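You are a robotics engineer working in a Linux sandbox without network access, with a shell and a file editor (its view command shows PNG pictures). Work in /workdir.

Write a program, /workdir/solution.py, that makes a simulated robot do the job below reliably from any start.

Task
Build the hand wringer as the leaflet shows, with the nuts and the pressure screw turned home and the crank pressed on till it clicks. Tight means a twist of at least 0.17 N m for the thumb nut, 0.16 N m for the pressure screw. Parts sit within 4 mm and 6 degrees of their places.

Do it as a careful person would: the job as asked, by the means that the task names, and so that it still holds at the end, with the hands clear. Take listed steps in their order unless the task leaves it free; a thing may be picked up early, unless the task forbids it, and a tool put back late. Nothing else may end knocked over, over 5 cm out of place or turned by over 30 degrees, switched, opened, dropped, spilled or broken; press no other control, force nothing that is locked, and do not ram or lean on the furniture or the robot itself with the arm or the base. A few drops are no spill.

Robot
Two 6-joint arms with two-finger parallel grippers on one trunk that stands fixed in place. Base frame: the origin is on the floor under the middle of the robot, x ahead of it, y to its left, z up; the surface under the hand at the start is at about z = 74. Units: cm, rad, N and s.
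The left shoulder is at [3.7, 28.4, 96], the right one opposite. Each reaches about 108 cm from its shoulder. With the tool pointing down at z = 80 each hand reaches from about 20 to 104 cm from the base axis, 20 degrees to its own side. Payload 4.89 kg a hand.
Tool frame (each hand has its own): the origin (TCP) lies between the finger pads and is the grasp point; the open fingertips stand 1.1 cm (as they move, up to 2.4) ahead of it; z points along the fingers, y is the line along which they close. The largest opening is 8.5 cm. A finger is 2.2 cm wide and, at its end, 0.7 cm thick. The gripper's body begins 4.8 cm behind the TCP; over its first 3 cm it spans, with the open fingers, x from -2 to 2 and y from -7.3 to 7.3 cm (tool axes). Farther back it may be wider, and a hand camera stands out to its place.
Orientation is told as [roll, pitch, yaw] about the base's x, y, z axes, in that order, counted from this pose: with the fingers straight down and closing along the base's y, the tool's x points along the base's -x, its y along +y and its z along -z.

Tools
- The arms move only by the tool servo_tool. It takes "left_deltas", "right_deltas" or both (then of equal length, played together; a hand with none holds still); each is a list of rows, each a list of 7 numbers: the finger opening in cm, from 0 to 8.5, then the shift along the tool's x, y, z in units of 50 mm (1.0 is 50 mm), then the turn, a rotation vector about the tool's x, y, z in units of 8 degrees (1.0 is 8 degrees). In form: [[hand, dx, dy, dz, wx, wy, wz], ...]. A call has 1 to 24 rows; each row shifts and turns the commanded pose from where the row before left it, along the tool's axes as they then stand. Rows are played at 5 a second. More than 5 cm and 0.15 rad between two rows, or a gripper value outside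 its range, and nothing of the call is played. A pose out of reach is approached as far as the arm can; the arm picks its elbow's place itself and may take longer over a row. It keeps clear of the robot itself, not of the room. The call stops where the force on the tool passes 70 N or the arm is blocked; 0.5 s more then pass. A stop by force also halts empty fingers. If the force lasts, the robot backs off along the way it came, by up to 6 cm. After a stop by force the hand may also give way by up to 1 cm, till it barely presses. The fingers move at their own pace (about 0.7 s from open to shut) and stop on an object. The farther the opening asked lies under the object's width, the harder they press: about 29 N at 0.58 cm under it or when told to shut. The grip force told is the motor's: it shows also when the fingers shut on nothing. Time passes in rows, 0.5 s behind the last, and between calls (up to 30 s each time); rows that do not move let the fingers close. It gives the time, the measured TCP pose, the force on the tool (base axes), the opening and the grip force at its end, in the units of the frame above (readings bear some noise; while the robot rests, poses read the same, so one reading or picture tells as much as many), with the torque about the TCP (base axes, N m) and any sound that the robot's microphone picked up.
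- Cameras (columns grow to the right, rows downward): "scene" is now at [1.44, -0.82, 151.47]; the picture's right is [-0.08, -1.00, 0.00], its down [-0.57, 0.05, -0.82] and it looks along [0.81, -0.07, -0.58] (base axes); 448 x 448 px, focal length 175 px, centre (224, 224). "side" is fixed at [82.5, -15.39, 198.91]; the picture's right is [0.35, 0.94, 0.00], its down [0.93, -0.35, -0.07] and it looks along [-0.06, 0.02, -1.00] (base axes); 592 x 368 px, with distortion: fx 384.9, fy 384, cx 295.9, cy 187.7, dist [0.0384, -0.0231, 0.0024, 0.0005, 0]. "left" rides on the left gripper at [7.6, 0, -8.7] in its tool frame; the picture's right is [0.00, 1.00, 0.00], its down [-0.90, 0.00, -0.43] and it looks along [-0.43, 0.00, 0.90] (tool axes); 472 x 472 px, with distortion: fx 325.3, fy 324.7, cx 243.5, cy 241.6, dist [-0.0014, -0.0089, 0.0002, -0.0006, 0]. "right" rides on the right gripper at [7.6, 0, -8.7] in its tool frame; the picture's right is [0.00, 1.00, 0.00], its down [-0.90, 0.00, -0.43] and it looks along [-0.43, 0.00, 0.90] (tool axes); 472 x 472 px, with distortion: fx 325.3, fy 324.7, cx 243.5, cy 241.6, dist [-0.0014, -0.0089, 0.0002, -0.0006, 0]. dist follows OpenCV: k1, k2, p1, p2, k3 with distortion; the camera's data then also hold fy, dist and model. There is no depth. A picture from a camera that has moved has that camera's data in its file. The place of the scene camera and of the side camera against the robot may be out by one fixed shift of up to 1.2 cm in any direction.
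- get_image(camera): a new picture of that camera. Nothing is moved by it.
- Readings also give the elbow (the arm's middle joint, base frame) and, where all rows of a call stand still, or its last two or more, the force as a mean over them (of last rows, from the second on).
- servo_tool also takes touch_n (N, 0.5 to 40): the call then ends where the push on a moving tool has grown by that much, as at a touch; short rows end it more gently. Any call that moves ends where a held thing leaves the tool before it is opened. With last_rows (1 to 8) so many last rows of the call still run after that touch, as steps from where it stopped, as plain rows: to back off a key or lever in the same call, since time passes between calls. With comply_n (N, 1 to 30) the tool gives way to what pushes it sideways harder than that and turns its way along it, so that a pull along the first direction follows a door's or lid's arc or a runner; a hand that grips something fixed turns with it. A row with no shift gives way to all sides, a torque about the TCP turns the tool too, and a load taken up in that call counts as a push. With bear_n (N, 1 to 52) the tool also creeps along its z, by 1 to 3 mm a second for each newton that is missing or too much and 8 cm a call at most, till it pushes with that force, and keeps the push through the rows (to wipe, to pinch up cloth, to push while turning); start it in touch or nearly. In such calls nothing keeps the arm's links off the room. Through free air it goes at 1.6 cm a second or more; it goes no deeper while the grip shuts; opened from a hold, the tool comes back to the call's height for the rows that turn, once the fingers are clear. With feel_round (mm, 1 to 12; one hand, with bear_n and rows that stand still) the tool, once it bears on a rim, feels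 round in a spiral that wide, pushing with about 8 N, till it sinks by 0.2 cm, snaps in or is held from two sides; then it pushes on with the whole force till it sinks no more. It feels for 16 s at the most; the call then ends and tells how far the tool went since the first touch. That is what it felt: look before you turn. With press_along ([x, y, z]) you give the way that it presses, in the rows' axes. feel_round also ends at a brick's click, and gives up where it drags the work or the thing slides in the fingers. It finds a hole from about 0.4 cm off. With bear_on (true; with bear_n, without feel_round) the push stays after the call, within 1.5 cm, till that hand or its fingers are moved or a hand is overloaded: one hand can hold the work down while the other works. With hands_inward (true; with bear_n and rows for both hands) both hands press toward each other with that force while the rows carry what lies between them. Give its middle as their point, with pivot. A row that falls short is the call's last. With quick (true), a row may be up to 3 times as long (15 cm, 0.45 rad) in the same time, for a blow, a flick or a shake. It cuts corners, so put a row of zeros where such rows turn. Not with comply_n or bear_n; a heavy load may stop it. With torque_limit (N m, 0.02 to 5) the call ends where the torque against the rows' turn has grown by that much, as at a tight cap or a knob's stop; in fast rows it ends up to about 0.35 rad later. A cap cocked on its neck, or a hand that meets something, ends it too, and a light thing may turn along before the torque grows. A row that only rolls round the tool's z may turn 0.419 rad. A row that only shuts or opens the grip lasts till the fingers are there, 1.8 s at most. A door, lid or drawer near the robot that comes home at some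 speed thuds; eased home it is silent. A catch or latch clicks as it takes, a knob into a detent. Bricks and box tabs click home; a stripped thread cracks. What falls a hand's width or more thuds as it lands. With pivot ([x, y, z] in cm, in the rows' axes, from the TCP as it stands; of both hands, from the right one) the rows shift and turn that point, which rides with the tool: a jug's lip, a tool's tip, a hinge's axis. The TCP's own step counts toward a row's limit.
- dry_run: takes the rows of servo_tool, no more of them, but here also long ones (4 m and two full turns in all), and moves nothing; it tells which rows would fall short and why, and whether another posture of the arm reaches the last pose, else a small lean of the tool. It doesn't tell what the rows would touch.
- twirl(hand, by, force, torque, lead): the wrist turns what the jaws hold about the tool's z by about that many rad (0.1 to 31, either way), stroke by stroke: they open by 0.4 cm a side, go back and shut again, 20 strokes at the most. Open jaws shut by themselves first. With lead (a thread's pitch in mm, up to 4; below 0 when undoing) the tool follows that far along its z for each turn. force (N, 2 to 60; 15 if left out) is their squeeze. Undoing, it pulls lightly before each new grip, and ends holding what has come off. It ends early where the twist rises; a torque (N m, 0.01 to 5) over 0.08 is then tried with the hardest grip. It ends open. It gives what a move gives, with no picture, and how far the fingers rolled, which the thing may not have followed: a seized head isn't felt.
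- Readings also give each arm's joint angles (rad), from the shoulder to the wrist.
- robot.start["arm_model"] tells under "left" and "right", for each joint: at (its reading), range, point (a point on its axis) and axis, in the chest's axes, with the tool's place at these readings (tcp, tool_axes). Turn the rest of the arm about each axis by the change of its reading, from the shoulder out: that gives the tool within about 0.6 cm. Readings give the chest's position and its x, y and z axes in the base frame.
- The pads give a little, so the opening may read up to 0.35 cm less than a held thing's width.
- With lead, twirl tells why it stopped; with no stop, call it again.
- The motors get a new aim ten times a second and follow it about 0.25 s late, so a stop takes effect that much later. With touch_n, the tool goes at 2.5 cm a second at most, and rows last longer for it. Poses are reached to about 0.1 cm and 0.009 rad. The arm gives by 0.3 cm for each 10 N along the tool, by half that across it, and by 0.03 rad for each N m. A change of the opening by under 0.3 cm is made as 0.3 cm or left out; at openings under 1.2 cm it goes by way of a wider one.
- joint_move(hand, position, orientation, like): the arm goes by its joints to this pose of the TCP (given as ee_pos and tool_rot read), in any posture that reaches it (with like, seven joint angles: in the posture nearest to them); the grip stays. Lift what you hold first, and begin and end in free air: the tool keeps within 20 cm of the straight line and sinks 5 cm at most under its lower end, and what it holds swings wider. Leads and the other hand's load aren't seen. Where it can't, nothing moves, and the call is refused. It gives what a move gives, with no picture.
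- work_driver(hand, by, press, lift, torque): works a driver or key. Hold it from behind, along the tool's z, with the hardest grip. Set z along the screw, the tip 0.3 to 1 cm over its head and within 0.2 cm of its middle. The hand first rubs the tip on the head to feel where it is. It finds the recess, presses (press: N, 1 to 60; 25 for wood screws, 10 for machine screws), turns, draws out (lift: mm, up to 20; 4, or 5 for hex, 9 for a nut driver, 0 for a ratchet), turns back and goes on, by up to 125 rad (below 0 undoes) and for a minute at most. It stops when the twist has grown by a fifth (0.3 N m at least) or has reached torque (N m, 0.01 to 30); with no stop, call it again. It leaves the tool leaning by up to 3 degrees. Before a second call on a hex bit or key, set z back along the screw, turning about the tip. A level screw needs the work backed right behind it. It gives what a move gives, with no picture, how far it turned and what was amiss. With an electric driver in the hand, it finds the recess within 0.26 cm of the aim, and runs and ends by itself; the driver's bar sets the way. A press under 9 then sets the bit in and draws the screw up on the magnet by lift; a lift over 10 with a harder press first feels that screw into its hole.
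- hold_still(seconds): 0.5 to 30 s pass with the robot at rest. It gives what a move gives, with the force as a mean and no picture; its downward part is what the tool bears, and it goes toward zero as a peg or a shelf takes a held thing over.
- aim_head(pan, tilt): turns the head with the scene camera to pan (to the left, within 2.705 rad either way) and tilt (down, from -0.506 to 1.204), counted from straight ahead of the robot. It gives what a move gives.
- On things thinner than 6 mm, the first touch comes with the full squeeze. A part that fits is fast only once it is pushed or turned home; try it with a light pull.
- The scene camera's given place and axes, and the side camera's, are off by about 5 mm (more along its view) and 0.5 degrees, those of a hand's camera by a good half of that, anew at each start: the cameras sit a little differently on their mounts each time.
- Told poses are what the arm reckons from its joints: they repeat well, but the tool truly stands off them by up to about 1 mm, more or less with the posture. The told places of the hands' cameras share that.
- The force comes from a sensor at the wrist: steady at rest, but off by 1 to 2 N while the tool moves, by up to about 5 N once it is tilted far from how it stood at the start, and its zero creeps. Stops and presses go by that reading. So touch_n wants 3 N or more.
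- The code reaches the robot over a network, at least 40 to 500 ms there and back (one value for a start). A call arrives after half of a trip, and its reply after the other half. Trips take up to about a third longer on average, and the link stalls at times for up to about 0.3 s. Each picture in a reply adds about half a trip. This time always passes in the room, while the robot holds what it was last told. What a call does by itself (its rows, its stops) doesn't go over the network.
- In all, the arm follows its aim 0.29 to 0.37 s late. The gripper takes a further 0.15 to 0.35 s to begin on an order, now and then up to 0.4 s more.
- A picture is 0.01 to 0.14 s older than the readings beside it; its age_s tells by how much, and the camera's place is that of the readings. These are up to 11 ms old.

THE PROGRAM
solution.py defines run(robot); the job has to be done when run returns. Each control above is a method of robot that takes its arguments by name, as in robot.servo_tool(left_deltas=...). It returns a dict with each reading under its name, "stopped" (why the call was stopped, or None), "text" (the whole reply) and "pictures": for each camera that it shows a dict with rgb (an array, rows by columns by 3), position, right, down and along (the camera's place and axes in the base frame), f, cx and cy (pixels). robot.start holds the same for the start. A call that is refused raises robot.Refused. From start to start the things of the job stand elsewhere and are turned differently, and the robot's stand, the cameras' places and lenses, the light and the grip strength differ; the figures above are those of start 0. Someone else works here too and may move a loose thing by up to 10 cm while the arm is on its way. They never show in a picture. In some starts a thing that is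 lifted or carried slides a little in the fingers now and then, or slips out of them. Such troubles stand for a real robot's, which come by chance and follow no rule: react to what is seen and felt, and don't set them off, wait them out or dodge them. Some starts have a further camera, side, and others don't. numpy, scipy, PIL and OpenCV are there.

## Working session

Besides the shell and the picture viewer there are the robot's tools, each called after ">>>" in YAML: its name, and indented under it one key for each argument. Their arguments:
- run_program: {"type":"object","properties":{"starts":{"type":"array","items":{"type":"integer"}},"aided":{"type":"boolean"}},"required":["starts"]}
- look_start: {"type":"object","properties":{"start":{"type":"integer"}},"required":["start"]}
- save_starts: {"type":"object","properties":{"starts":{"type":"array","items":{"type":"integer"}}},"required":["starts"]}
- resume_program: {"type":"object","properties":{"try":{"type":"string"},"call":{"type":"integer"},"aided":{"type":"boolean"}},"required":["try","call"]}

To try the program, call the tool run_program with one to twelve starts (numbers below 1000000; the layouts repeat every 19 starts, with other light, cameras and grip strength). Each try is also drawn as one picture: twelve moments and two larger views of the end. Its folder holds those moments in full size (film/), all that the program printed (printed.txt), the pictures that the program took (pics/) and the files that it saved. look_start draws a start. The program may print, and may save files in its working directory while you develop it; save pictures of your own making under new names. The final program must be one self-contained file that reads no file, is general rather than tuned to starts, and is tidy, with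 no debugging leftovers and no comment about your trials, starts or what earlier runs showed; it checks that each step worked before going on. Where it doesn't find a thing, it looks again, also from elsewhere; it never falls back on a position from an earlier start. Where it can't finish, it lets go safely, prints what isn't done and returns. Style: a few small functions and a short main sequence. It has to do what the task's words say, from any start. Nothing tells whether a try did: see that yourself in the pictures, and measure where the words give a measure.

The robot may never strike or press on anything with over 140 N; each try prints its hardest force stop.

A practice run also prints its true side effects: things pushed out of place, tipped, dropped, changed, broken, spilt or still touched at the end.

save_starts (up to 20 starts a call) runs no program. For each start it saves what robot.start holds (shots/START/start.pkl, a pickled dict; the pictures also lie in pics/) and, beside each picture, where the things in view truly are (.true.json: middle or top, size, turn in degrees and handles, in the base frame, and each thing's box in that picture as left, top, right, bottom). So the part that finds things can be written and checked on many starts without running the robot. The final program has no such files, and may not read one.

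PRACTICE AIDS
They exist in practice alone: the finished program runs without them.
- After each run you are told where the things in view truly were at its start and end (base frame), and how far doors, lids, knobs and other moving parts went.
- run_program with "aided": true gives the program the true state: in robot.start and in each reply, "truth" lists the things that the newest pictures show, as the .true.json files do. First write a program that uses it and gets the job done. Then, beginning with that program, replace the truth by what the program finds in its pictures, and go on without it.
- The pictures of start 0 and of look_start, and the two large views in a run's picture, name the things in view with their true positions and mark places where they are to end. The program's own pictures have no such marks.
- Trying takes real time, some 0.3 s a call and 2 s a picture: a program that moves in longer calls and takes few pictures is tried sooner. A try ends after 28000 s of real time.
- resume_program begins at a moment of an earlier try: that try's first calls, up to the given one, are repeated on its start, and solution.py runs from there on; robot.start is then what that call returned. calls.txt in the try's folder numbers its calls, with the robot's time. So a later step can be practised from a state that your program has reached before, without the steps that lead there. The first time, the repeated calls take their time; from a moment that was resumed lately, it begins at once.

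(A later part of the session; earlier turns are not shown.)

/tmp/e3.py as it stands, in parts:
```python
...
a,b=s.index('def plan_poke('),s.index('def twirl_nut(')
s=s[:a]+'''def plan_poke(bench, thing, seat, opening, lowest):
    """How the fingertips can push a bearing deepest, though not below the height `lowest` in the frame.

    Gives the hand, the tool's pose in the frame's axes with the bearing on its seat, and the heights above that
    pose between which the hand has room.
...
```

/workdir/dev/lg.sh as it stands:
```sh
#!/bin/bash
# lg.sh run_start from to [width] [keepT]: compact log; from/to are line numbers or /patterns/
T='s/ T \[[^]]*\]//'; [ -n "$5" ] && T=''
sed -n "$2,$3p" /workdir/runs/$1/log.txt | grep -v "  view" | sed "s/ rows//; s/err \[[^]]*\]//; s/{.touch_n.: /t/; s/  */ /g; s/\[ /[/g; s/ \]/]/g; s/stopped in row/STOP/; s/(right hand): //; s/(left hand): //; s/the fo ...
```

```bash
cd /workdir; for s in 60 61 63 57; do echo "#### $s"; grep -n "TROUBLE\|TEST\|stopover\|found\|detour" runs/035_start$s/log.txt | awk -F: '$1>135' | cut -c1-190 | head -42; done
```

```text
#### 60
253:TROUBLE the bronze bearing slipped out of the fingers 331.7
273:found bronze bearing [55.65  9.87 73.94] [   0.     0.  -120.8]
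477:TEST drop middle bearing [ 81.53  -7.07 103.47] [ 180.    11.  -173.8]
479:TROUBLE the middle bearing slipped out of the fingers 642.2
498:found middle bearing [ 68.89 -25.49  75.38] [86.  90.  40.6]
499:stopover middle bearing left (-0.6, -0.6) [ 68.89 -25.49  75.38] [86.  90.  40.6] -> [ 55.53 -16.89  75.46] [-0. 90.  0.]
518:stopover middle bearing left (-0.6, 0) [ 55.53 -16.89  75.46] [-0. 90.  0.] -> [58.43 -1.89 74.  ] [ 0.  0. 45.]
530:TEST drop middle bearing [57.21 -3.09 83.66] [-179.8  -55.6   44.6]
532:TROUBLE the middle bearing slipped out of the fingers 790.8
648:found top bearing [ 56.97 -37.44  74.  ] [ 0.  -0.  21.2]
810:stopover top roller left (0, 0) [73.27  9.72 76.65] [-0.  -0.   0.3] -> [84.43 28.11 75.9 ] [0. 0. 0.]
829:stopover thumb nut right (0, 0) [67.62 -5.78 73.98] [  0.   -0.  121.9] -> [ 64.43 -13.89  74.  ] [  0.   0. 135.]
847:TROUBLE no hand can get at the middle bearing 1863.8
1095:TROUBLE a middle bearing is nowhere to be seen 2707.5
1352:TROUBLE a middle bearing is nowhere to be seen 3532.6
1603:stopover middle bearing right (0.6, -0.6) [ 87.29 -52.95  75.26] [ 72.9  73.5 -17.8] -> [ 69.33 -39.89  75.46] [-180.   90.    0.]
1607:TROUBLE the middle bearing isn't where it was 4357.3
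1848:TROUBLE a middle bearing is nowhere to be seen 5111.1
2112:TROUBLE the middle bearing isn't where it was 5963.5
2361:TROUBLE a middle bearing is nowhere to be seen 6761.0
2617:stopover bridge left (0, 0) [74.38 19.11 73.9 ] [0.000e+00 1.000e-01 1.791e+02] -> [59.43  9.11 74.  ] [ 0.  0. 90.]
2635:stopover middle bearing left (-0.4, -0.2) [89.28 21.05 74.96] [ 48.6  68.3 -44.2] -> [70.43 19.11 74.  ] [  0.   0. -90.]
2640:TROUBLE the middle bearing isn't where it was 7662.1
#### 61
566:TEST drop top bearing [ 67.12 -22.64 103.67] [-180.    0. -101.]
568:TROUBLE the top bearing slipped out of the fingers 719.2
589:found top bearing [ 72.36 -18.38  76.12] [180.    0.   49.2]
601:TEST drop top bearing [ 62.48 -32.27  97.29] [-180.    -0.   166.9]
603:TROUBLE the top bearing slipped out of the fingers 807.2
619:found top bearing [ 61.61 -30.73  73.95] [-0.  -0.  54.5]
631:TROUBLE the top bearing slipped out of the fingers 869.4
647:found top bearing [ 72.23 -18.41  76.18] [-180.     0.  -130.8]
648:stopover top bearing right (-0.8, 0) [ 72.23 -18.41  76.18] [-180.     0.  -130.8] -> [ 59.93 -17.89  76.1 ] [ 90.   0. -90.]
738:stopover top bearing left (-0.2, 0) [ 72.36 -18.38  76.12] [180.    0.   49.2] -> [ 58.83 -18.89  76.2 ] [180.   0.  45.]
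744:TROUBLE the top bearing isn't where it was 1067.3
940:TROUBLE no hand can get at the top bearing 1724.8
1135:TROUBLE no hand can get at the top bearing 2356.3
1227:found top bearing [77.7  36.41 74.36] [ -0.3 -24.   75.1]
1232:TROUBLE the top bearing isn't where it was 2676.6
1429:TROUBLE the top bearing isn't where it was 3261.2
1613:stopover top bearing left (-0.4, -0.2) [65.15 37.04 75.08] [-39.3  74.9  34.2] -> [59.73 29.11 75.46] [-0. 90.  0.]
1619:TROUBLE the top bearing isn't where it was 3837.9
1815:stopover top bearing left (0.4, 0.2) [80.04 33.91 73.56] [  -7.7  -18.7 -102.5] -> [60.83 29.11 74.  ] [   0.    0. -135.]
1826:TEST drop top bearing [78.49 33.81 85.3 ] [178.4 -20.5 174.5]
1828:TROUBLE the top bearing slipped out of the fingers 4469.8
1849:found leaf spring [76.93 36.28 73.96] [-0.  -0.   1.4]
1920:found top bearing [112.37  18.72  75.65] [151.8  31.5 -44.8]
1921:TROUBLE no hand can get at the top bearing 4769.1
2115:TROUBLE no hand can get at the top bearing 5397.9
2321:TROUBLE the left hand was held up on its way 6069.3
2325:TROUBLE the top bearing couldn't be put down 6078.1
2427:found top bearing [115.51 -17.81  76.57] [119.8  14.4 -82.4]
#### 63
452:TROUBLE the middle bearing slipped out of the fingers 575.9
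468:found middle bearing [ 52.47 -13.62  78.25] [ 1.53e+02 -1.00e-01 -5.20e+01]
469:stopover middle bearing right (-0.4, 0) [ 52.47 -13.62  78.25] [ 1.53e+02 -1.00e-01 -5.20e+01] -> [ 57.53 -10.89  76.1 ] [ 90.   0. -90.]
607:TEST drop top bearing [ 66.11 -23.37 103.65] [ 1.799e+02  1.000e-01 -9.900e+01]
609:TROUBLE the top bearing slipped out of the fingers 831.9
770:TROUBLE the right hand was held up on its way 1349.4
880:TROUBLE the right hand was held up on its way 1530.5
1015:TROUBLE the right hand was held up on its way 1943.3
1240:found top bearing [101.95  29.51  75.5 ] [ 70.3 -23.1   4.5]
1241:stopover top bearing left (-0.8, 0.2) [101.95  29.51  75.5 ] [ 70.3 -23.1   4.5] -> [54.63 -7.79 76.1 ] [90.  0.  0.]
1248:TROUBLE the top bearing isn't where it was 2673.4
1490:stopover top bearing left (-0.6, 0) [101.8   29.59  75.62] [ 70.8 -13.4   1.3] -> [53.53 -7.89 76.1 ] [90.  0. 90.]
1492:detour left 2
1498:TROUBLE the top bearing isn't where it was 3442.9
1739:stopover top bearing right (0.4, 0) [ 72.66 -57.45  75.31] [-28.5  68.  -41.9] -> [ 88.63 -52.89  74.  ] [0. 0. 0.]
1750:TROUBLE the fingers missed the top bearing 4206.3
1993:TROUBLE a top bearing is nowhere to be seen 4947.3
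2233:TROUBLE a top bearing is nowhere to be seen 5686.9
2467:TROUBLE a top bearing is nowhere to be seen 6410.3
2732:TROUBLE a top bearing is nowhere to be seen 7224.3
2987:TROUBLE a top bearing is nowhere to be seen 8010.4
#### 57
195:TEST drop bronze bearing [ 65.45 -24.1   80.91] [180.   11.5 163.8]
197:TROUBLE the bronze bearing slipped out of the fingers 287.9
213:found bronze bearing [ 65.87 -23.94  73.94] [-0.  -0.  74.7]
871:stopover pressure screw right (0, 0) [ 74.47 -12.97  74.84] [ 90.   -9.7 -14.7] -> [68.62  3.11 74.88] [ 90.   -9.7 -90. ]
889:stopover crank right (-0.2, 0) [ 86.6  -30.85  75.05] [-90.    0.   11.8] -> [ 65.43 -56.41  75.09] [-90.   0. -45.]
900:TEST drop crank [ 84.82 -36.3   84.91] [180.   11.2 -84. ]
902:TROUBLE the crank slipped out of the fingers 1157.7
922:found crank [ 87.3  -27.25  75.08] [  90.     0.  -167.6]
924:stopover crank right (-0.2, 0) [ 87.3  -27.25  75.08] [  90.     0.  -167.6] -> [ 65.43 -63.37  75.09] [90.  0. 45.]
1043:TEST drop thumb nut [62.99 15.52 80.69] [ 180.    -0.  -149.9]
1045:TROUBLE the thumb nut slipped out of the fingers 1734.8
1064:found thumb nut [62.94 15.41 73.98] [  -0.    -0.  -133.3]
1098:stopover thumb nut left (-0.2, 0) [67.67 -4.68 73.98] [ 0.   0.  46.5] -> [64.63 12.11 74.  ] [ 0.  0. 90.]
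1336:TROUBLE the right hand was held up on its way 2588.1
1337:detour right 91
```

```bash
cd /workdir; dev/lg.sh 035_start61 556 652 230 | cut -c1-230; grep -n "table" runs/035_start61/log.txt | head -2;  grep -n "table" runs/035_start60/log.txt | head -2; grep -n "table" runs/035_start63/log.txt | head -2
```

```text
carry top bearing right 0 [0. 0. 1.8] [81.17 -29.15 95.98] [-1.799e+02 -1.000e-01 1.721e+02]
 701.4 r 10 at [67.26 -22.68 84.83] F [1. -1. 1.3] open 4.27/4.32 grip 0 
sight top bearing [-0.11 -0.013 -0.004 0. 0. 0.002] 0.56 71 [67.14 -22.66 74.] [0. 0. 169.] ends 0.56 47
 705.6 r 9 t6} at [67.11 -22.71 80.33] F [-0.4 -0.6 0.7] open 4.27/4.32 grip 0 
sight top bearing [-0.021 0.02 -0.003 -0. -0. -0.] 0.54 91 [67.12 -22.64 74.] [0. 0. 169.] ends 0.53 61
 709.2 r 6 t6} at [67.14 -22.6 77.37] F [0.2 -0.3 1.1] open 4.27/4.32 grip 0 
 711.1 r 3 at [67.14 -22.6 77.37] F [-0.2 0. 1.] open 2.93/1.92 grip 36 
 712.8 r 4 at [67.12 -22.6 81.37] F [-0.4 -0.5 -0.3] open 2.93/1.92 grip 36 
TEST drop top bearing [67.12 -22.64 103.67] [-180. 0. -101.]
 719.2 r 14 at [67.13 -22.6 103.64] F [0. -0.4 0.7] open 1.97/1.92 grip 0 
TROUBLE the top bearing slipped out of the fingers 719.2
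 721.8 r 8 at [56.22 -8.46 106.72] F [-0.2 -0.1 0.4] open 8.52/8.50 grip 0 
 726.0 r 9 at [76.64 -8.96 106.79] F [-0.6 0.5 -0.2] open 8.52/8.50 grip 0 
 730.0 r 8 at [78.25 -30.6 106.88] F [-0.6 1.1 0.4] open 8.52/8.50 grip 0 
 734.0 r 8 at [56.24 -30.6 106.82] F [-0.4 1.1 0.5] open 8.52/8.50 grip 0 
search [67. -23.] unclear: []
guesses top bearing [((0.55), '[56.33 -33.33 73.98] [1. 0.7 75.2]'), ((0.47), '[72.36 -18.47 76.04] [179.6 1.7 -130.6]'), ((0.29), '[73.32 0.77 78.17] [107.5 3.9 2.]'), ((0.22), '[66.83 0.53 78.57] [107.8 16.5 6.6]')]
 750.0 r 15 at [49.98 -25.81 85.96] F [-0.6 1.7 0.9] open 8.52/8.50 grip 0 
 754.3 r 9 at [51.12 -35.58 88.63] F [-0.4 -0.1 0.4] open 8.52/8.50 grip 0 
close look True 0.46 117 [56.34 -33.24 76.14] [-180. 0. -105.2] like 0.84 False [(0.56, 90, [-0.0, 0.0, 1.0]), (0.25, 116, [-1.0, -0.1, -0.2]), (0.48, 89, [-0.0, -0.0, -1.0]), (0.46, 86, [-0.0, 0.0, -1.0]), (0.54, 87, [0.0, -0.0, 
 767.2 r 10 at [65.97 -10.87 85.73] F [-1.5 1.2 1.] open 8.52/8.50 grip 0 
 771.4 r 9 at [67.14 -20.83 88.48] F [-1.1 0.3 0.8] open 8.52/8.50 grip 0 
close look True 0.45 183 [72.36 -18.38 76.12] [180. 0. 49.2] like 0.76 True [(0.46, 119, [-0.0, 0.0, 1.0]), (0.46, 178, [-0.0, -0.0, -1.0]), (0.46, 178, [-0.0, -0.0, -1.0]), (0.44, 124, [-0.0, -0.0, 1.0]), (0.45, 183, [-0.0, 0.0, 
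found top bearing [72.36 -18.38 76.12] [180. 0. 49.2]
carry top bearing right 0 [0. 0. 1.8] [81.17 -29.15 95.98] [-1.799e+02 -1.000e-01 1.721e+02]
 788.3 r 16 at [56.4 -33.31 84.69] F [0.1 -0.6 0.] open 4.32/4.32 grip 0 
sight top bearing [-0.119 0.043 -0.004 -0. -0. -0.007] 0.59 71 [56.27 -33.3 73.99] [-0. -0. 75.1] ends 0.59 47
 792.6 r 9 t6} at [56.23 -33.32 80.46] F [0.1 -1. 1.] open 4.32/4.32 grip 0 
sight top bearing [-0.01 -0.008 -0.005 0. 0. 0.002] 0.58 90 [56.26 -33.31 73.98] [-0. -0. 75.2] ends 0.6 60
 796.4 r 7 t6} at [56.22 -33.32 77.33] F [0.2 -1. 0.5] open 4.32/4.32 grip 0 
 798.4 r 3 at [56.22 -33.32 77.34] F [-0.1 -1. 0.9] open 2.93/1.92 grip 36 
 800.1 r 4 at [56.28 -33.3 81.33] F [0.5 -0.5 -0.1] open 2.93/1.92 grip 36 
 801.6 r 3 at [62.49 -32.27 81.34] F [-0.1 -0.6 0.1] open 2.93/1.92 grip 35 
TEST drop top bearing [62.48 -32.27 97.29] [-180. -0. 166.9]
 807.2 r 11 at [62.47 -32.26 97.29] F [0. -0.9 0.1] open 1.97/1.92 grip 0 
TROUBLE the top bearing slipped out of the fingers 807.2
 809.3 r 6 at [54.91 -21.44 106.82] F [1.1 -0.8 1.] open 8.47/8.50 grip 0 
 813.9 r 11 at [75.35 -23.92 106.83] F [-0.6 -1.2 1.4] open 8.47/8.50 grip 0 
 818.0 r 8 at [73.68 -46.33 106.91] F [0.2 -1.7 1.1] open 8.47/8.50 grip 0 
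 822.0 r 8 at [51.78 -46.36 106.87] F [0.7 -1.7 1.1] open 8.47/8.50 grip 0 
search [63. -32.] unclear: []
guesses top bearing [((0.53), '[61.54 -30.64 74.1] [-1.4 0.4 -125.4]'), ((0.41), '[72.16 -18.37 76.28] [-179.8 0.5 -131.1]'), ((0.31), '[80.37 -52.83 76.62] [16.4 77.8 18.4]'), ((0.31), '[60.03 -53.48 77.66] [113.9 71.1 -64.4]'), 
 836.3 r 13 at [57.56 -27.79 89.15] F [-0.5 -0.7 1.] open 8.47/8.50 grip 0 
 841.1 r 12 at [56.59 -38.75 86.43] F [0. -0.8 2.3] open 8.47/8.50 grip 0 
close look True 0.59 129 [61.61 -30.73 73.95] [-0. -0. 54.5] like 0.94 True [(0.27, 147, [0.9, -0.0, -0.5]), (0.59, 129, [-0.0, 0.0, 1.0]), (0.35, 193, [0.0, 0.0, -1.0]), (0.35, 193, [-0.0, -0.0, -1.0]), (0.59, 129, [0.0, -0.0, 1.
found top bearing [61.61 -30.73 73.95] [-0. -0. 54.5]
carry top bearing right -0.4 [0. 0. 1.8] [80.56 -29.06 96.22] [-179.9 22.8 172.1]
 856.0 r 12 at [60.99 -30.34 85.] F [-0.9 -0.5 1.5] open 4.32/4.32 grip 0 
sight top bearing [0.037 -0.002 -0.008 0. 0. -0.] 0.53 82 [61.65 -30.73 73.94] [-0. -0. 54.5] ends 0.55 56
 860.2 r 9 t6} at [61.21 -30.42 80.54] F [-0.8 0.3 1.7] open 4.32/4.32 grip 0 
sight top bearing [0.054 -0.047 0.007 0. 0. 0.002] 0.45 99 [61.7 -30.78 73.95] [-0. -0. 54.6] ends 0.46 67
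 863.8 r 6 t6} at [61.21 -30.47 77.55] F [-0.5 0.3 1.8] open 4.32/4.32 grip 0 
 865.7 r 3 at [61.21 -30.47 77.56] F [-0.5 0.5 1.7] open 2.93/1.92 grip 36 
 867.4 r 4 at [61.2 -30.46 81.58] F [-1.1 0.3 0.] open 2.93/1.92 grip 35 
 869.4 r 19 at [61.21 -30.37 99.99] F [-0.9 -0.5 1.1] open 1.92/1.92 grip 0 STOP 6 the held thing left the tool; the commanded {'heard': 'thud'
TROUBLE the top bearing slipped out of the fingers 869.4
 872.2 r 9 at [54.46 -21.26 106.87] F [0.4 -0.9 0.9] open 8.47/8.50 grip 0 {'heard': 'thud'}
 876.0 r 7 at [75.3 -22.34 106.83] F [-0.2 -1.1 1.2] open 8.47/8.50 grip 0 
 880.0 r 8 at [73.66 -44.74 106.86] F [0.1 -1. 2.2] open 8.47/8.50 grip 0 
 884.0 r 8 at [51.75 -44.82 106.73] F [0.9 -1.4 1.4] open 8.47/8.50 grip 0 
search [63. -31.] unclear: []
guesses top bearing [((0.41), '[72.18 -18.37 76.25] [-179.5 1. -130.9]'), ((0.26), '[81.54 -53.01 74.74] [12.1 -12.6 -89.]'), ((0.21), '[60.19 -52.74 76.3] [97.6 0. -87.4]'), ((0.19), '[61.1 -50.47 75.45] [0. -13.6 -88.8]'), ((0.1
 899.0 r 13 at [69.28 -14.45 89.1] F [-0.7 -0.4 0.8] open 8.47/8.50 grip 0 
 903.6 r 11 at [68.57 -26.14 87.04] F [-0.1 -0.8 2.5] open 8.47/8.50 grip 0 
close look True 0.43 170 [72.23 -18.41 76.18] [-180. 0. -130.8] like 0.66 True [(0.45, 105, [-0.0, -0.0, 1.0]), (0.44, 160, [-0.0, 0.0, -1.0]), (0.43, 170, [-0.0, -0.0, -1.0]), (0.44, 111, [0.0, 0.0, 1.0])]
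found top bearing [72.23 -18.41 76.18] [-180. 0. -130.8]
stopover top bearing right (-0.8, 0) [72.23 -18.41 76.18] [-180. 0. -130.8] -> [59.93 -17.89 76.1] [90. 0. -90.]
 924.5 r 15 at [71.28 -17.67 84.03] F [-0.7 0.5 0.8] open 4.27/4.32 grip 0 
sight top bearing [0.041 -0.014 -0.013 0. 0. -0.] 0.42 137 [72.27 -18.43 76.16] [180. 0. -130.8] ends 0.48 63
 928.7 r 9 t6} at [71.49 -17.66 79.55] F [-1.5 1.2 1.] open 4.27/4.32 grip 0 
71:table 0.56 [ 89.  -18.8  74. ] [ 0.   0.  -0.1]
71:table 0.51 [ 88.6 -18.8  74. ] [ 0.   0.  -0.1]
71:table 0.63 [ 73.8 -18.8  74. ] [ 0.   0.  -0.1]
```

```bash
cd /workdir; dev/lg.sh 035_start60 516 548 230; echo ......; dev/lg.sh 035_start63 595 650 260 | grep -v "^ *[0-9.]* [lr] "; for s in 60 61 63; do grep -n "thud\|heard" runs/035_start$s/log.txt | head; done; grep -n -i "thud" runs/035_start6[013]/calls.txt | head
```

```text
 753.0 l 3 at [56.84 -16.48 76.95] F [-1. 1.5 0.1] open 6.43/6.40 grip 0 
 755.8 l 4 t10} at [56.83 -16.48 81.94] F [-0.9 1.7 -0.4] open 6.43/6.40 grip 0 
stopover middle bearing left (-0.6, 0) [55.53 -16.89 75.46] [-0. 90. 0.] -> [58.43 -1.89 74.] [0. 0. 45.]
 766.9 l 24 at [57.51 -16.25 84.21] F [0.1 0.9 2.] open 5.64/5.60 grip 0 
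 769.1 l 7 at [57.62 -16.21 84.79] F [0.6 0.4 2.9] open 5.64/5.60 grip 0 
sight middle bearing [0.013 -0.002 0.025 0. 0.001 -0.002] 0.5 167 [55.55 -16.89 75.49] [156.1 89.9 156.] ends 0.5 102
 773.4 l 10 t6} at [58.24 -16.92 80.12] F [1.2 0.6 3.7] open 5.64/5.60 grip 0 
sight middle bearing [0.07 0.001 -0.001 0. 0. -0.] 0.55 180 [55.62 -16.89 75.48] [158.4 89.9 158.3] ends 0.57 98
 777.0 l 7 t6} at [58.32 -16.88 77.19] F [1.1 0.9 3.1] open 5.64/5.60 grip 0 
 778.8 l 3 at [58.31 -16.88 77.2] F [1.1 0.9 3.3] open 4.20/3.20 grip 27 
 780.4 l 4 at [58.3 -16.87 81.15] F [1.2 0.8 2.2] open 4.20/3.20 grip 27 
 783.2 l 9 at [57.49 -12.2 85.2] F [1.3 0.1 2.] open 4.20/3.20 grip 27 
TEST drop middle bearing [57.21 -3.09 83.66] [-179.8 -55.6 44.6]
 790.8 l 22 at [57.11 -3.1 83.67] F [2.9 1.1 1.5] open 3.25/3.20 grip 0 
TROUBLE the middle bearing slipped out of the fingers 790.8
 793.5 l 9 at [49.8 6.45 106.64] F [1.9 0.3 0.8] open 8.53/8.50 grip 0 
 797.3 l 8 at [71.84 6.51 106.44] F [0.8 1. 1.1] open 8.53/8.50 grip 0 
 803.6 l 20 at [41.85 57.91 110.06] F [0.1 0.4 1.2] open 8.53/8.50 grip 0 
 808.4 r 20 at [71.56 -10.22 107.] F [-2.6 -0.8 0.3] open 8.48/8.50 grip 0 
 812.2 r 8 at [49.62 -10.21 106.94] F [-1.9 -0.8 0.] open 8.48/8.50 grip 0 
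search [62. -2.] unclear: []
guesses middle bearing [((0.25), '[71.96 5.12 75.76] [95.8 81.5 -83.9]'), ((0.25), '[68.45 1.81 77.88] [97.3 8. 90.2]'), ((0.24), '[68.67 15.91 76.31] [78.2 4.3 -89.1]'), ((0.23), '[72.36 5.37 75.82] [-87.1 66.8 -87.]'), ((0.22), 
 827.6 r 20 at [41.87 -58.03 109.66] F [-0.7 0.5 -0.1] open 8.48/8.50 grip 0 
 832.0 l 18 at [67.28 8.78 89.47] F [-0.1 1.5 0.9] open 8.53/8.50 grip 0 
 837.9 l 18 at [42.05 58.07 109.89] F [-0.1 0.3 0.7] open 8.53/8.50 grip 0 
 842.9 r 21 at [65.87 2.59 89.92] F [-1. -0.7 0.2] open 8.48/8.50 grip 0 
......
===== 11 top bearing cpu 90
carry top bearing right 0 [0. 0. 1.8] [66.63 -23.47 95.98] [179.9 -0. -92.1]
sight top bearing [-0.213 -0.077 0.005 -0. -0. -0.001] 0.61 72 [58.64 -21.24 73.98] [0. -0. -106.2] ends 0.65 48
sight top bearing [0.011 0.011 0.003 -0. 0. 0.] 0.56 93 [58.65 -21.23 73.99] [0. -0. -106.2] ends 0.61 62
TEST drop top bearing [66.11 -23.37 103.65] [1.799e+02 1.000e-01 -9.900e+01]
TROUBLE the top bearing slipped out of the fingers 831.9
search [66. -23.] unclear: []
guesses top bearing [((0.3), '[52.74 -35.01 75.08] [-23.8 -6.3 -100.2]'), ((0.25), '[57.37 0.82 77.21] [110.5 27.5 10.1]'), ((0.23), '[66.82 -17.95 74.71] [-5. -28.9 -0.4]'), ((0.2), '[63.01 -0.48 76.6] [13.1 18.1 -89.7]'), ((0.19), '[65.91 -40.6 77.12] [41.8 
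close look True 0.63 122 [52.89 -34.89 73.91] [0. 0. -101.] like 0.0 False [(0.62, 111, [0.0, -0.0, 1.0]), (0.26, 96, [-1.0, 0.1, 0.1]), (0.53, 106, [-0.0, -0.0, -1.0]), (0.63, 122, [-0.0, 0.0, 1.0]), (0.45, 139, [0.0, 0.0, -1.0])]
close look False 0.22 118 [57.36 -0.13 73.73] [-0.1 -16.8 -89.5] like 0.12 True []
close look True 0.14 114 [6.260e+01 7.000e-02 7.401e+01] [-0. 0. -89.7] like 0.13 True []
search [56. -35.] unclear: []
guesses top bearing [((0.31), '[53.1 -35.27 74.98] [-0.6 1.2 -100.6]'), ((0.29), '[73.97 -57.96 76.53] [95.8 28.7 170.4]'), ((0.28), '[66.34 -23.27 93.01] [2.5 14.8 -1.9]'), ((0.26), '[65.44 -54.79 76.91] [-85.4 81.1 -85.2]'), ((0.18), '[64.31 -40.74 77.07] [1
630:   869.4 r 19 rows  at [ 61.21 -30.37  99.99] err [0. 0. 0.] F [-0.9 -0.5  1.1] T [ 0.11 -0.05  0.07] open 1.92/1.92 grip 0 stopped in row 6 (right hand): the held thing left the tool; the commanded  {'heard': 'thud', 'stopped in row 6 (right hand)': 'the held thing left the tool; the commanded pose is now the measured one'}
632:   872.2 r 9 rows  at [ 54.46 -21.26 106.87] err [0.01 0.03 0.04] F [ 0.4 -0.9  0.9] T [ 0.01 -0.01 -0.03] open 8.47/8.50 grip 0  {'heard': 'thud'}
```

```bash
cd /workdir; for n in 770 880 1015; do dev/lg.sh 035_start63 $((n-7)) $((n+3)) 210; echo ...; done; echo 57; dev/lg.sh 035_start57 1322 1345 210; echo 61;  dev/lg.sh 035_start61 2312 2327 210; grep -h -i "hardest" runs/035_start*/printed.txt | head
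```

```text
 1330.2 r 12 at [71.1 -64.02 90.76] F [-0.2 -1.5 -1.8] open 8.53/8.50 grip 0 
close look True 0.18 138 [74.75 -55.43 76.67] [98.3 90. -2.3] like 0.79 True []
 1344.8 r 21 at [81.01 -52.82 107.06] F [-0.9 0.5 0.6] open 8.53/8.50 grip 0 
 1349.4 r 7 at [91.91 -53.1 106.62] F [-0.9 0. 0.4] open 8.53/8.50 grip 0 STOP 7 the arm was blocked (hand on something outsi {'the right wrist leant on something, up to 76 N': '', 'hardest press of base, trunk
TROUBLE the right hand was held up on its way 1349.4
 1352.5 r 11 at [77.68 -21.56 107.1] F [-0.9 0.5 0.1] open 8.53/8.50 grip 0 {'hardest press of base, trunk or arm so far': '76 N', 'stops so far': 1}
 1356.1 r 7 at [59.81 -20.9 107.05] F [-0.9 0.5 0.4] open 8.53/8.50 grip 0 {'hardest press of base, trunk or arm so far': '76 N', 'stops so far': 1}
...
 1513.7 r 12 at [60.94 -45.3 87.86] F [-0.3 -0.9 -2.1] open 8.53/8.50 grip 0 {'hardest press of base, trunk or arm so far': '76 N', 'stops so far': 1}
close look True 0.14 96 [65.73 -37.45 74.] [-0. 0. 178.3] like 0.11 True []
 1526.0 r 13 at [80.96 -26.86 107.08] F [0.5 -2.1 -0.9] open 8.53/8.50 grip 0 {'hardest press of base, trunk or arm so far': '76 N', 'stops so far': 1}
 1530.5 r 8 at [92.28 -26.46 106.29] F [-0.2 -0.9 -1.4] open 8.53/8.50 grip 0 STOP 8 the arm was blocked (hand on something outsi {'the right wrist leant on something, up to 57 N': '', 'hardest press of base, t
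TROUBLE the right hand was held up on its way 1530.5
 1532.5 r 6 at [79.26 -27.3 107.58] F [0.3 -1.3 -0.8] open 8.53/8.50 grip 0 {'hardest press of base, trunk or arm so far': '76 N', 'stops so far': 2}
 1536.1 r 7 at [61.3 -26.5 107.55] F [0.7 -1. -1.3] open 8.53/8.50 grip 0 {'hardest press of base, trunk or arm so far': '76 N', 'stops so far': 2}
...
 1923.0 l 12 at [48.71 9.55 88.66] F [-1.3 0.6 -2.5] open 8.53/8.50 grip 0 {'hardest press of base, trunk or arm so far': '76 N', 'stops so far': 2}
close look True 0.13 94 [53.53 16.81 75.48] [-175.1 90. -83.] like 0.02 False []
 1935.0 l 17 at [42.03 57.99 110.08] F [-0.9 0.3 -1.6] open 8.53/8.50 grip 0 {'hardest press of base, trunk or arm so far': '76 N', 'stops so far': 2}
 1939.0 r 16 at [80.9 -52.77 107.21] F [-0.2 1. 0.1] open 8.53/8.50 grip 0 {'hardest press of base, trunk or arm so far': '76 N', 'stops so far': 2}
 1943.3 r 7 at [91.97 -53.23 106.92] F [-0.3 0.8 1.5] open 8.53/8.50 grip 0 STOP 7 the arm was blocked (hand on something outsi {'the right wrist leant on something, up to 54 N': '', 'hardest press of base, tru
TROUBLE the right hand was held up on its way 1943.3
 1946.4 r 11 at [77.57 -21.54 107.16] F [-0.8 0.6 -0.2] open 8.53/8.50 grip 0 {'hardest press of base, trunk or arm so far': '76 N', 'stops so far': 3}
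 1950.0 r 7 at [59.55 -20.9 107.09] F [-0.3 1.3 0.2] open 8.53/8.50 grip 0 {'hardest press of base, trunk or arm so far': '76 N', 'stops so far': 3}
...
57
 2574.8 r 2 at [79.62 -36.92 83.9] F [0.2 -11.1 -1.5] open 1.00/0.00 grip 31 
 press 0.18 [1.3 -4.7 -0.2]
 2576.0 r 2 at [79.58 -36.86 83.93] F [-0.5 -14.8 -0.5] open 1.00/0.00 grip 31 
 press 0.12 [0.6 -8.4 0.8]
 2577.1 r 2 at [79.64 -36.77 83.93] F [0.8 -20.5 -0.9] open 1.00/0.00 grip 31 {'heard': 'snap'}
 press 0.03 [1.9 -14.1 0.4]
 2578.2 r 1 at [79.64 -36.79 83.93] F [-2.8 -1.6 -1.8] open 1.00/0.00 grip 31 
crank released at [15.44 0.17 8.8] [80.4 -0.3 0.3]
 2579.7 r 3 at [79.66 -36.76 83.97] F [-0.3 -0.4 0.5] open 1.84/1.80 grip 0 
 2582.4 r 4 t10} at [82.25 -36.81 88.18] F [-0.8 -0.1 0.3] open 1.84/1.80 grip 0 
=== saved 25 time 2582.4
===== 25 hanging the crank straight cpu 187
 2584.8 r 24 at [82.29 -36.81 88.18] F [-1.2 0. 0.9] open 7.08/7.00 grip 0 {'right hand out of reach, approached as far as the arm can': 'row 1 (row 1: joint 3 at its end (1 is at the shoulder); short by 1.2 cm
 2588.1 r 9 at [78.52 -36.35 82.49] F [8.2 3.6 2.2] open 7.65/7.00 grip 3 
TROUBLE the right hand was held up on its way 2588.1
detour right 91
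 2595.9 r 24 at [83.8 -22.07 103.57] F [0.5 -0.5 1.1] open 8.53/8.50 grip 0 
 2600.4 r 19 at [68.89 -10.24 107.12] F [0.1 -0.1 1.4] open 8.53/8.50 grip 0 
 2604.0 r 7 at [70.33 -29.13 107.36] F [0.2 -0.1 0.5] open 8.53/8.50 grip 0 
frame 0.45 [75. -21.33 74.05] [-0.1 0.3 -89.9]
 2611.2 r 24 at [75.03 -41.25 101.14] F [-1.6 2. 0.2] open 7.04/7.00 grip 0 
 2614.0 r 10 at [75.09 -41.3 86.67] F [-1.5 1.5 0.2] open 7.04/7.00 grip 0 
61
sight top bearing [-0.293 -0.085 0.026 0. 0. -0.008] 0.32 81 [70.57 36.65 74.01] [-14.8 -7.7 93.2] ends 0.44 57
 6055.9 l 9 t6} at [69.06 36.18 80.34] F [1.7 2.7 -0.3] open 4.32/4.32 grip 0 
sight top bearing [-0.069 -0.014 -0.001 0. 0. 0.005] 0.21 77 [70.5 36.63 74.01] [-14.8 -7.7 93.5] ends 0.31 51
 6059.5 l 6 t6} at [68.93 36.2 77.35] F [1.2 2.7 -0.3] open 4.32/4.32 grip 0 
 6061.6 l 3 at [68.91 36.19 77.34] F [1.1 3.6 0.2] open 2.64/1.92 grip 30 
 6063.3 l 4 at [68.93 36.18 81.32] F [1.5 2.8 -3.1] open 2.64/1.92 grip 30 
 6066.0 l 9 at [77.95 9.71 84.31] F [0.2 2.3 -2.4] open 2.59/1.92 grip 29 
 6069.3 l 12 at [83.82 -5.8 100.02] F [-1.7 25.7 1.] open 2.69/1.92 grip 31 
TROUBLE the left hand was held up on its way 6069.3
 6075.2 l 24 at [57.36 -11.45 85.15] F [-11.9 4.4 5.1] open 2.59/1.92 grip 29 
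 6076.6 l 3 at [57.15 -11.57 81.77] F [-18.7 5.5 4.] open 2.59/1.92 grip 29 
 6078.1 l 4 at [60.85 -18.67 81.64] F [1.5 2. -0.5] open 1.80/1.92 grip 0 STOP 4 the held thing left the tool; the commanded p 
TROUBLE the top bearing couldn't be put down 6078.1
 6085.1 l 24 at [41.98 57.91 110.06] F [2.3 0.3 0.1] open 1.80/1.92 grip 0 
 6086.1 l 1 at [41.99 57.91 110.06] F [2.2 0.2 0.1] open 1.80/1.92 grip 0 
```

```bash
cd /workdir; sed -n 1334p runs/035_start57/log.txt; sed -n 769p runs/035_start63/log.txt; ls runs/035_start63/film; ls shots | tr '\n' ' '; ls shots/6/pics; grep -c . runs/035_start63/calls.txt; grep -l "leant\|blocked" runs/*/log.txt; grep -l "out of reach" runs/*/log.txt
```

```text
  2584.8 r 24 rows  at [ 82.29 -36.81  88.18] err [ 6.48  4.9  -5.28] F [-1.2  0.   0.9] T [ 0.   -0.28 -0.09] open 7.08/7.00 grip 0  {'right hand out of reach, approached as far as the arm can': 'row 1 (row 1: joint 3 at its end (1 is at the shoulder); short by 1.2 cm and 0.0 rad)'}
  1349.4 r 7 rows  at [ 91.91 -53.1  106.62] err [0. 0. 0.] F [-0.9  0.   0.4] T [ 0.01 -0.11  0.07] open 8.53/8.50 grip 0 stopped in row 7 (right hand): the arm was blocked (hand on something outsi {'the right wrist leant on something, up to 76 N': '', 'hardest press of base, trunk or arm so far': '76 N', 'stops so far': 1, 'stopped in row 7 (right hand)': 'the arm was blocked (hand on something outside); the commanded pose is now the measured one'}
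00_0s.png
01_99s.png
02_319s.png
03_754s.png
04_1162s.png
05_1782s.png
06_2869s.png
07_3537s.png
08_4358s.png
09_5370s.png
10_6606s.png
11_8022s.png
0 1 10 11 12 13 14 15 16 17 18 2 3 4 5 6 7 8 9 000_left.json
000_left.png
000_left.true.json
000_right.json
000_right.png
000_right.true.json
000_scene.json
000_scene.png
000_scene.true.json
000_side.json
000_side.png
000_side.true.json
3184
runs/035_start63/log.txt
runs/029_start5/log.txt
runs/034_start39/log.txt
runs/035_start57/log.txt
```

View /workdir/runs/035_start63/film.png

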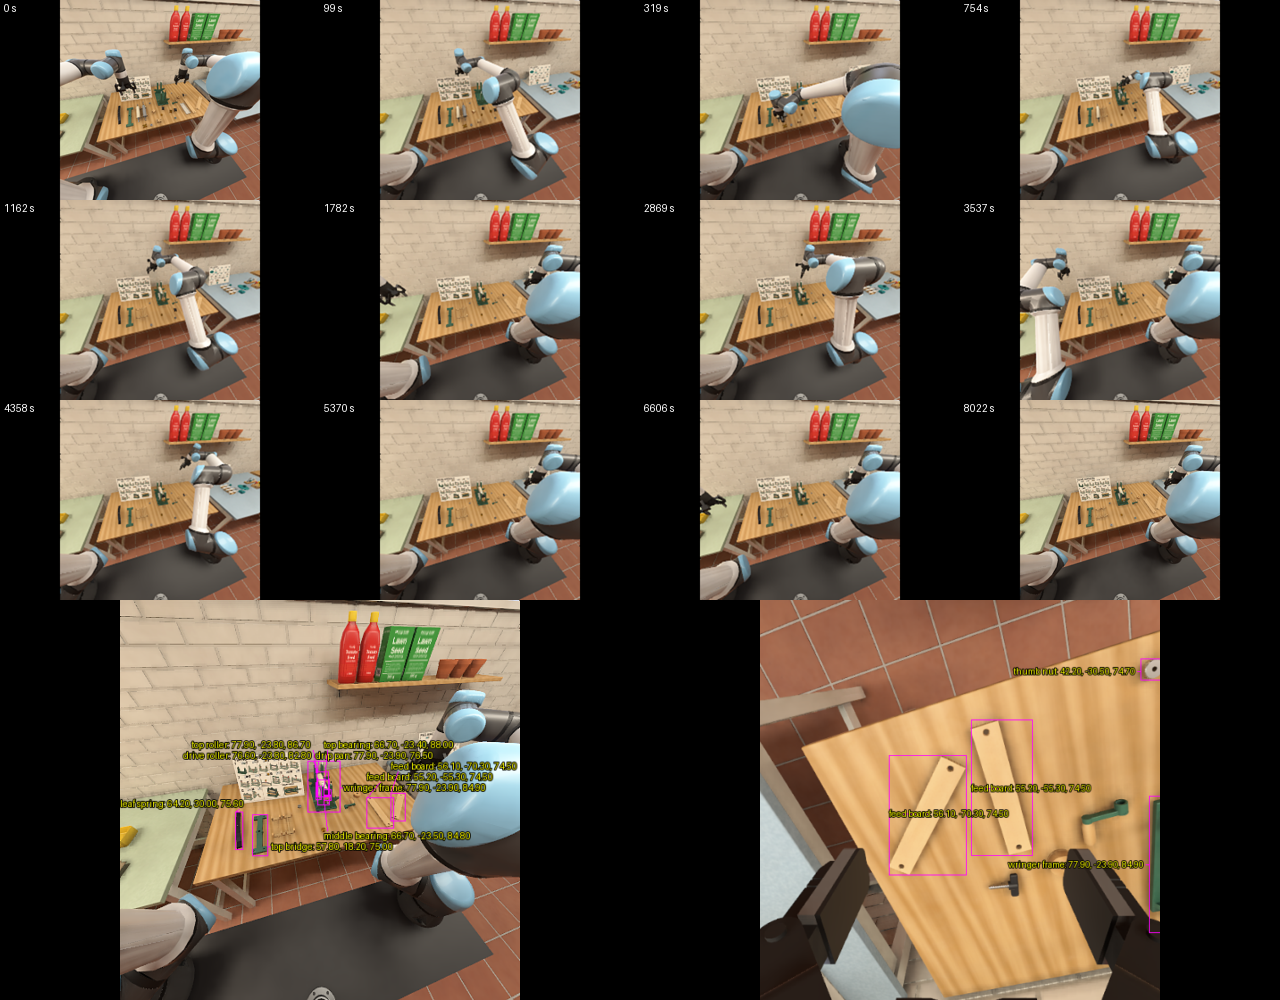

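```bash
cd /workdir; python3 - <<'E'
import cv2,numpy as np
ims=[]
for k in range(19):
    im=cv2.imread(f'shots/{k}/pics/000_scene.png');im=cv2.resize(im,(380,380));cv2.putText(im,str(k),(5,25),0,.8,(0,0,255),2);ims.append(im)
ims.append(ims[0]*0)
cv2.imwrite('/tmp/a.png',np.vstack([np.hstack(ims[k:k+5]) for k in range(0,20,5)]))
E
for f in runs/03[2345]_*/log.txt; do s=${f#*start}; s=${s%/*}; echo "$((s%19)) $(grep -m1 '^table' $f | cut -c1-70)"; done | sort -n | awk '!s[$1]++'
```

```text
0 
1 table 0.68 [73.8  1.  74. ] [ 0.   0.  -0.1]
2 
3 table 0.51 [ 88.6 -18.8  74. ] [ 0.   0.  -0.1]
4 table 0.56 [ 89.  -18.8  74. ] [ 0.   0.  -0.1]
5 table 0.66 [73.8 -9.  74. ] [ 0.   0.  -0.1]
6 
7 
8 
9 table 0.64 [78.8  1.  74. ] [ 0.   0.  -0.1]
10 
11 
14 
15 
16 
17 
18 
```

View /tmp/a.png

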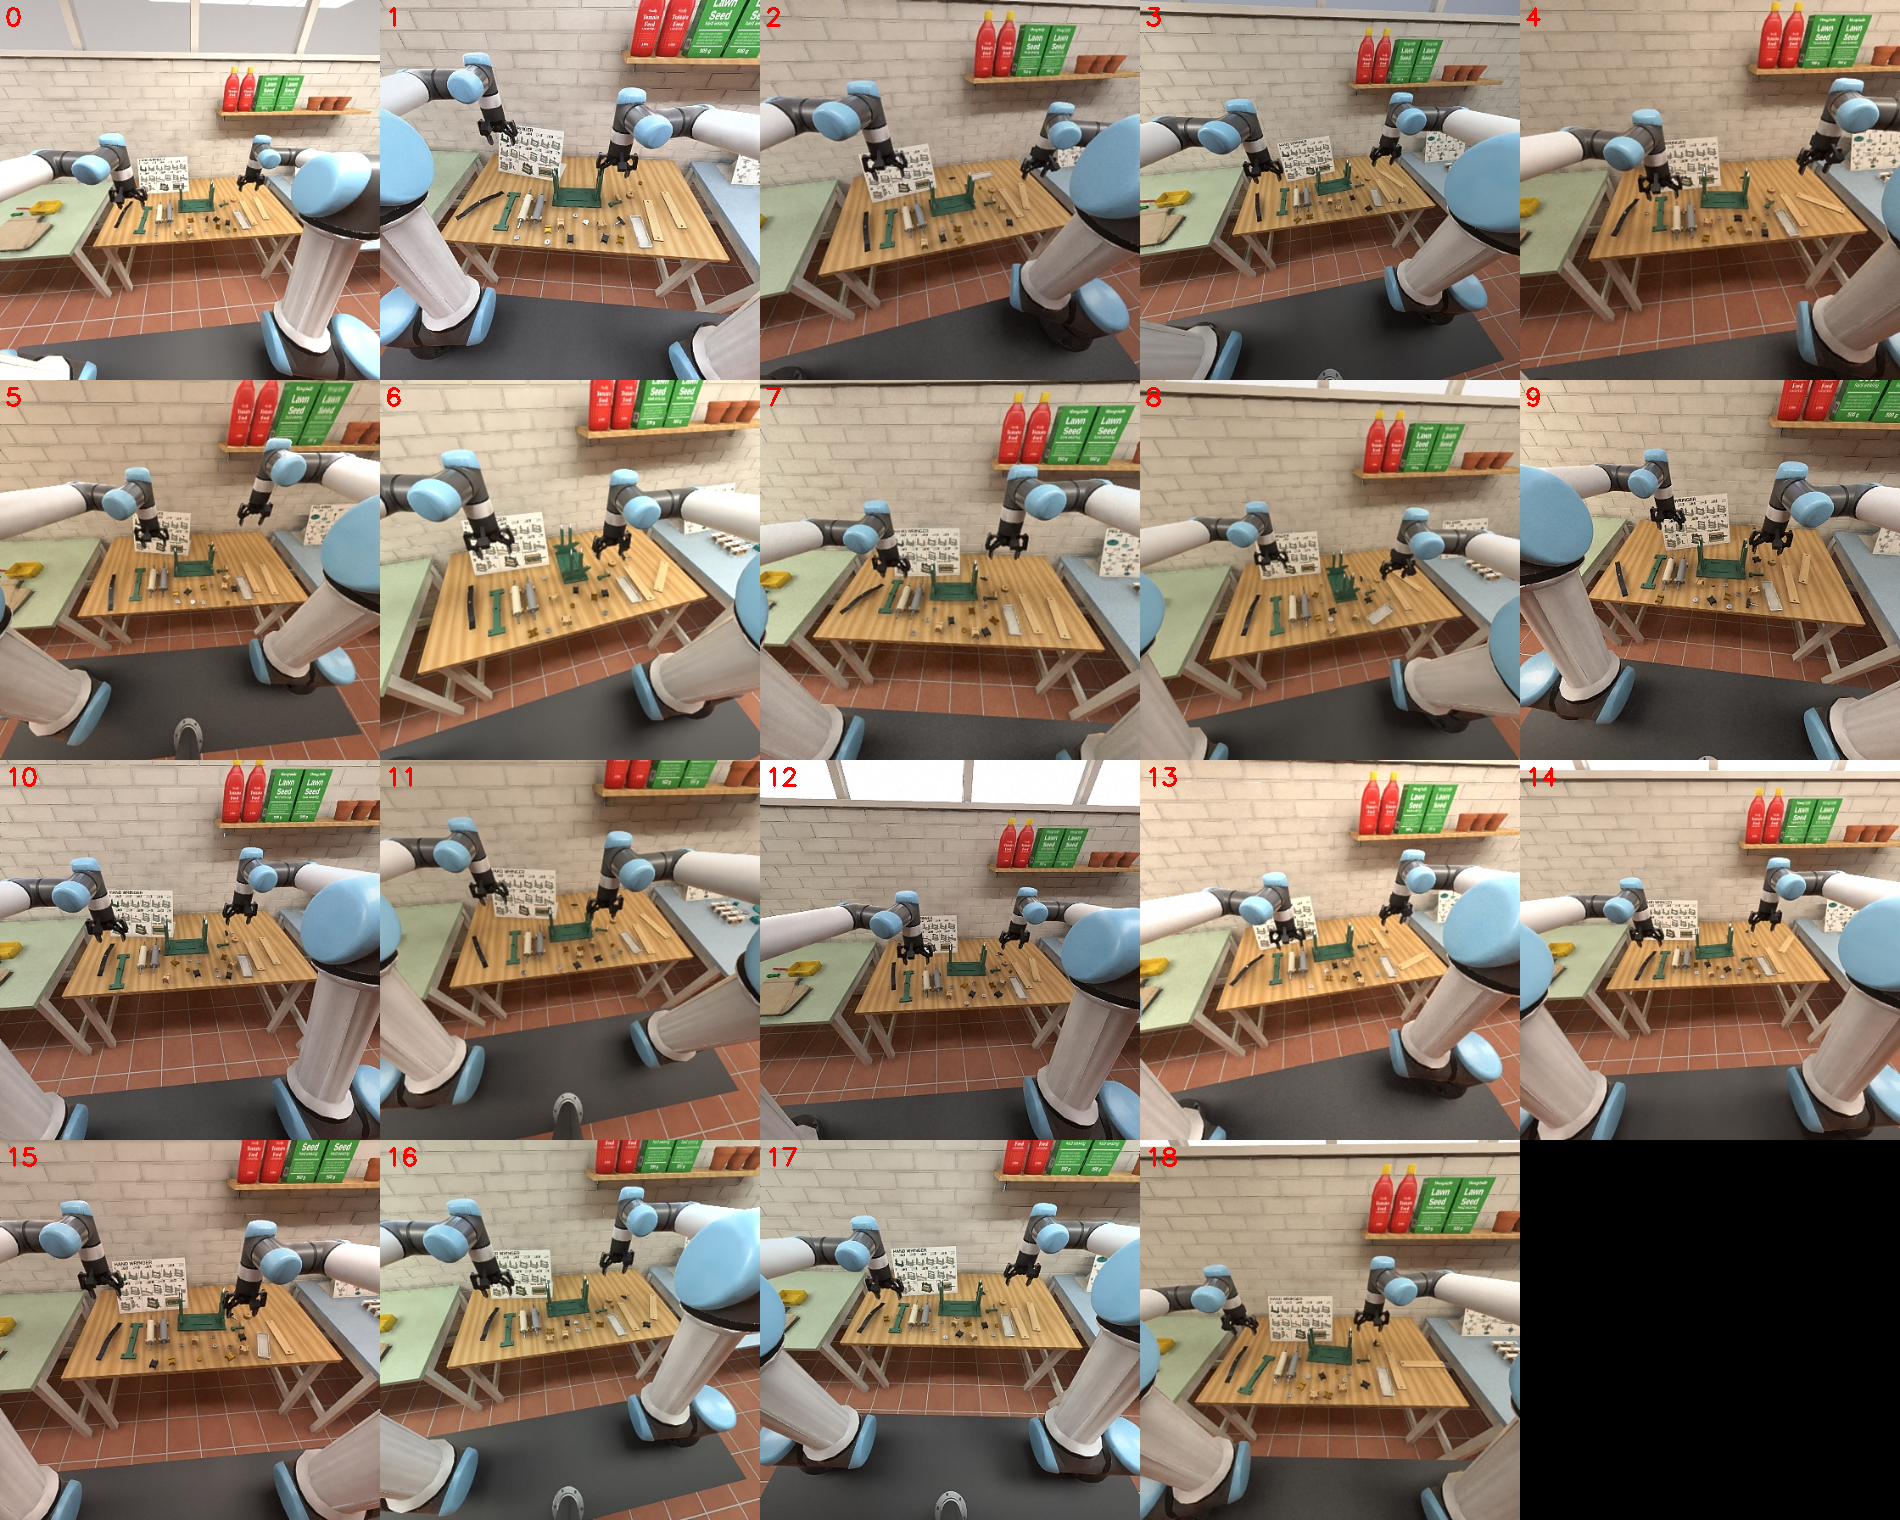

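```bash
cd /workdir; python3 - <<'E'
import cv2,numpy as np
approx={1:(620-380,58),3:(1343-1140,85),5:(218,447-380),9:(1765-1520,421-380),4:(1748-1520,68),6:(578-380,432-380)}
ims=[]
for k,(u,v) in approx.items():
    im=cv2.imread(f'shots/{k}/pics/000_scene.png');s=im.shape[0]/380;u,v=int(u*s),int(v*s)
    c=cv2.resize(im[v-20:v+30,u-15:u+35],None,fx=8,fy=8,interpolation=cv2.INTER_CUBIC);cv2.putText(c,f'{k} {u-15} {v-20}',(5,25),0,.8,(255,0,0),2);ims.append(c);print(im.shape)
cv2.imwrite('/tmp/a.png',np.vstack([np.hstack(ims[:3]),np.hstack(ims[3:])]))
E
grep -m1 -H "^table" runs/0[23]*/log.txt | awk '{split($1,a,"start"); split(a[2],b,"/"); print b[1]%19, $3,$4,$5}' | sort -n | awk '!s[$1]++'
```

```text
(448, 448, 3)
(448, 448, 3)
(448, 448, 3)
(448, 448, 3)
(448, 448, 3)
(448, 448, 3)
0 [ 93.8 -13.8
1 [73.8 1. 74.
2 [ 78.8 -18.8
3 [ 88.6 -18.8
4 [ 89. -18.8
5 [73.8 -9. 74.
6 [ 73.8 -18.8
7 [79. 1. 74.]
8 [ 73.8 -19.
9 [78.8 1. 74.
10 [94. -9.2 74.
11 [ 78.8 -14.
14 [93.8 -9. 74.
15 [ 89. -14.
16 [ 83.8 -14.
17 [88.8 -4. 74.
18 [74. 0.8 74.
```

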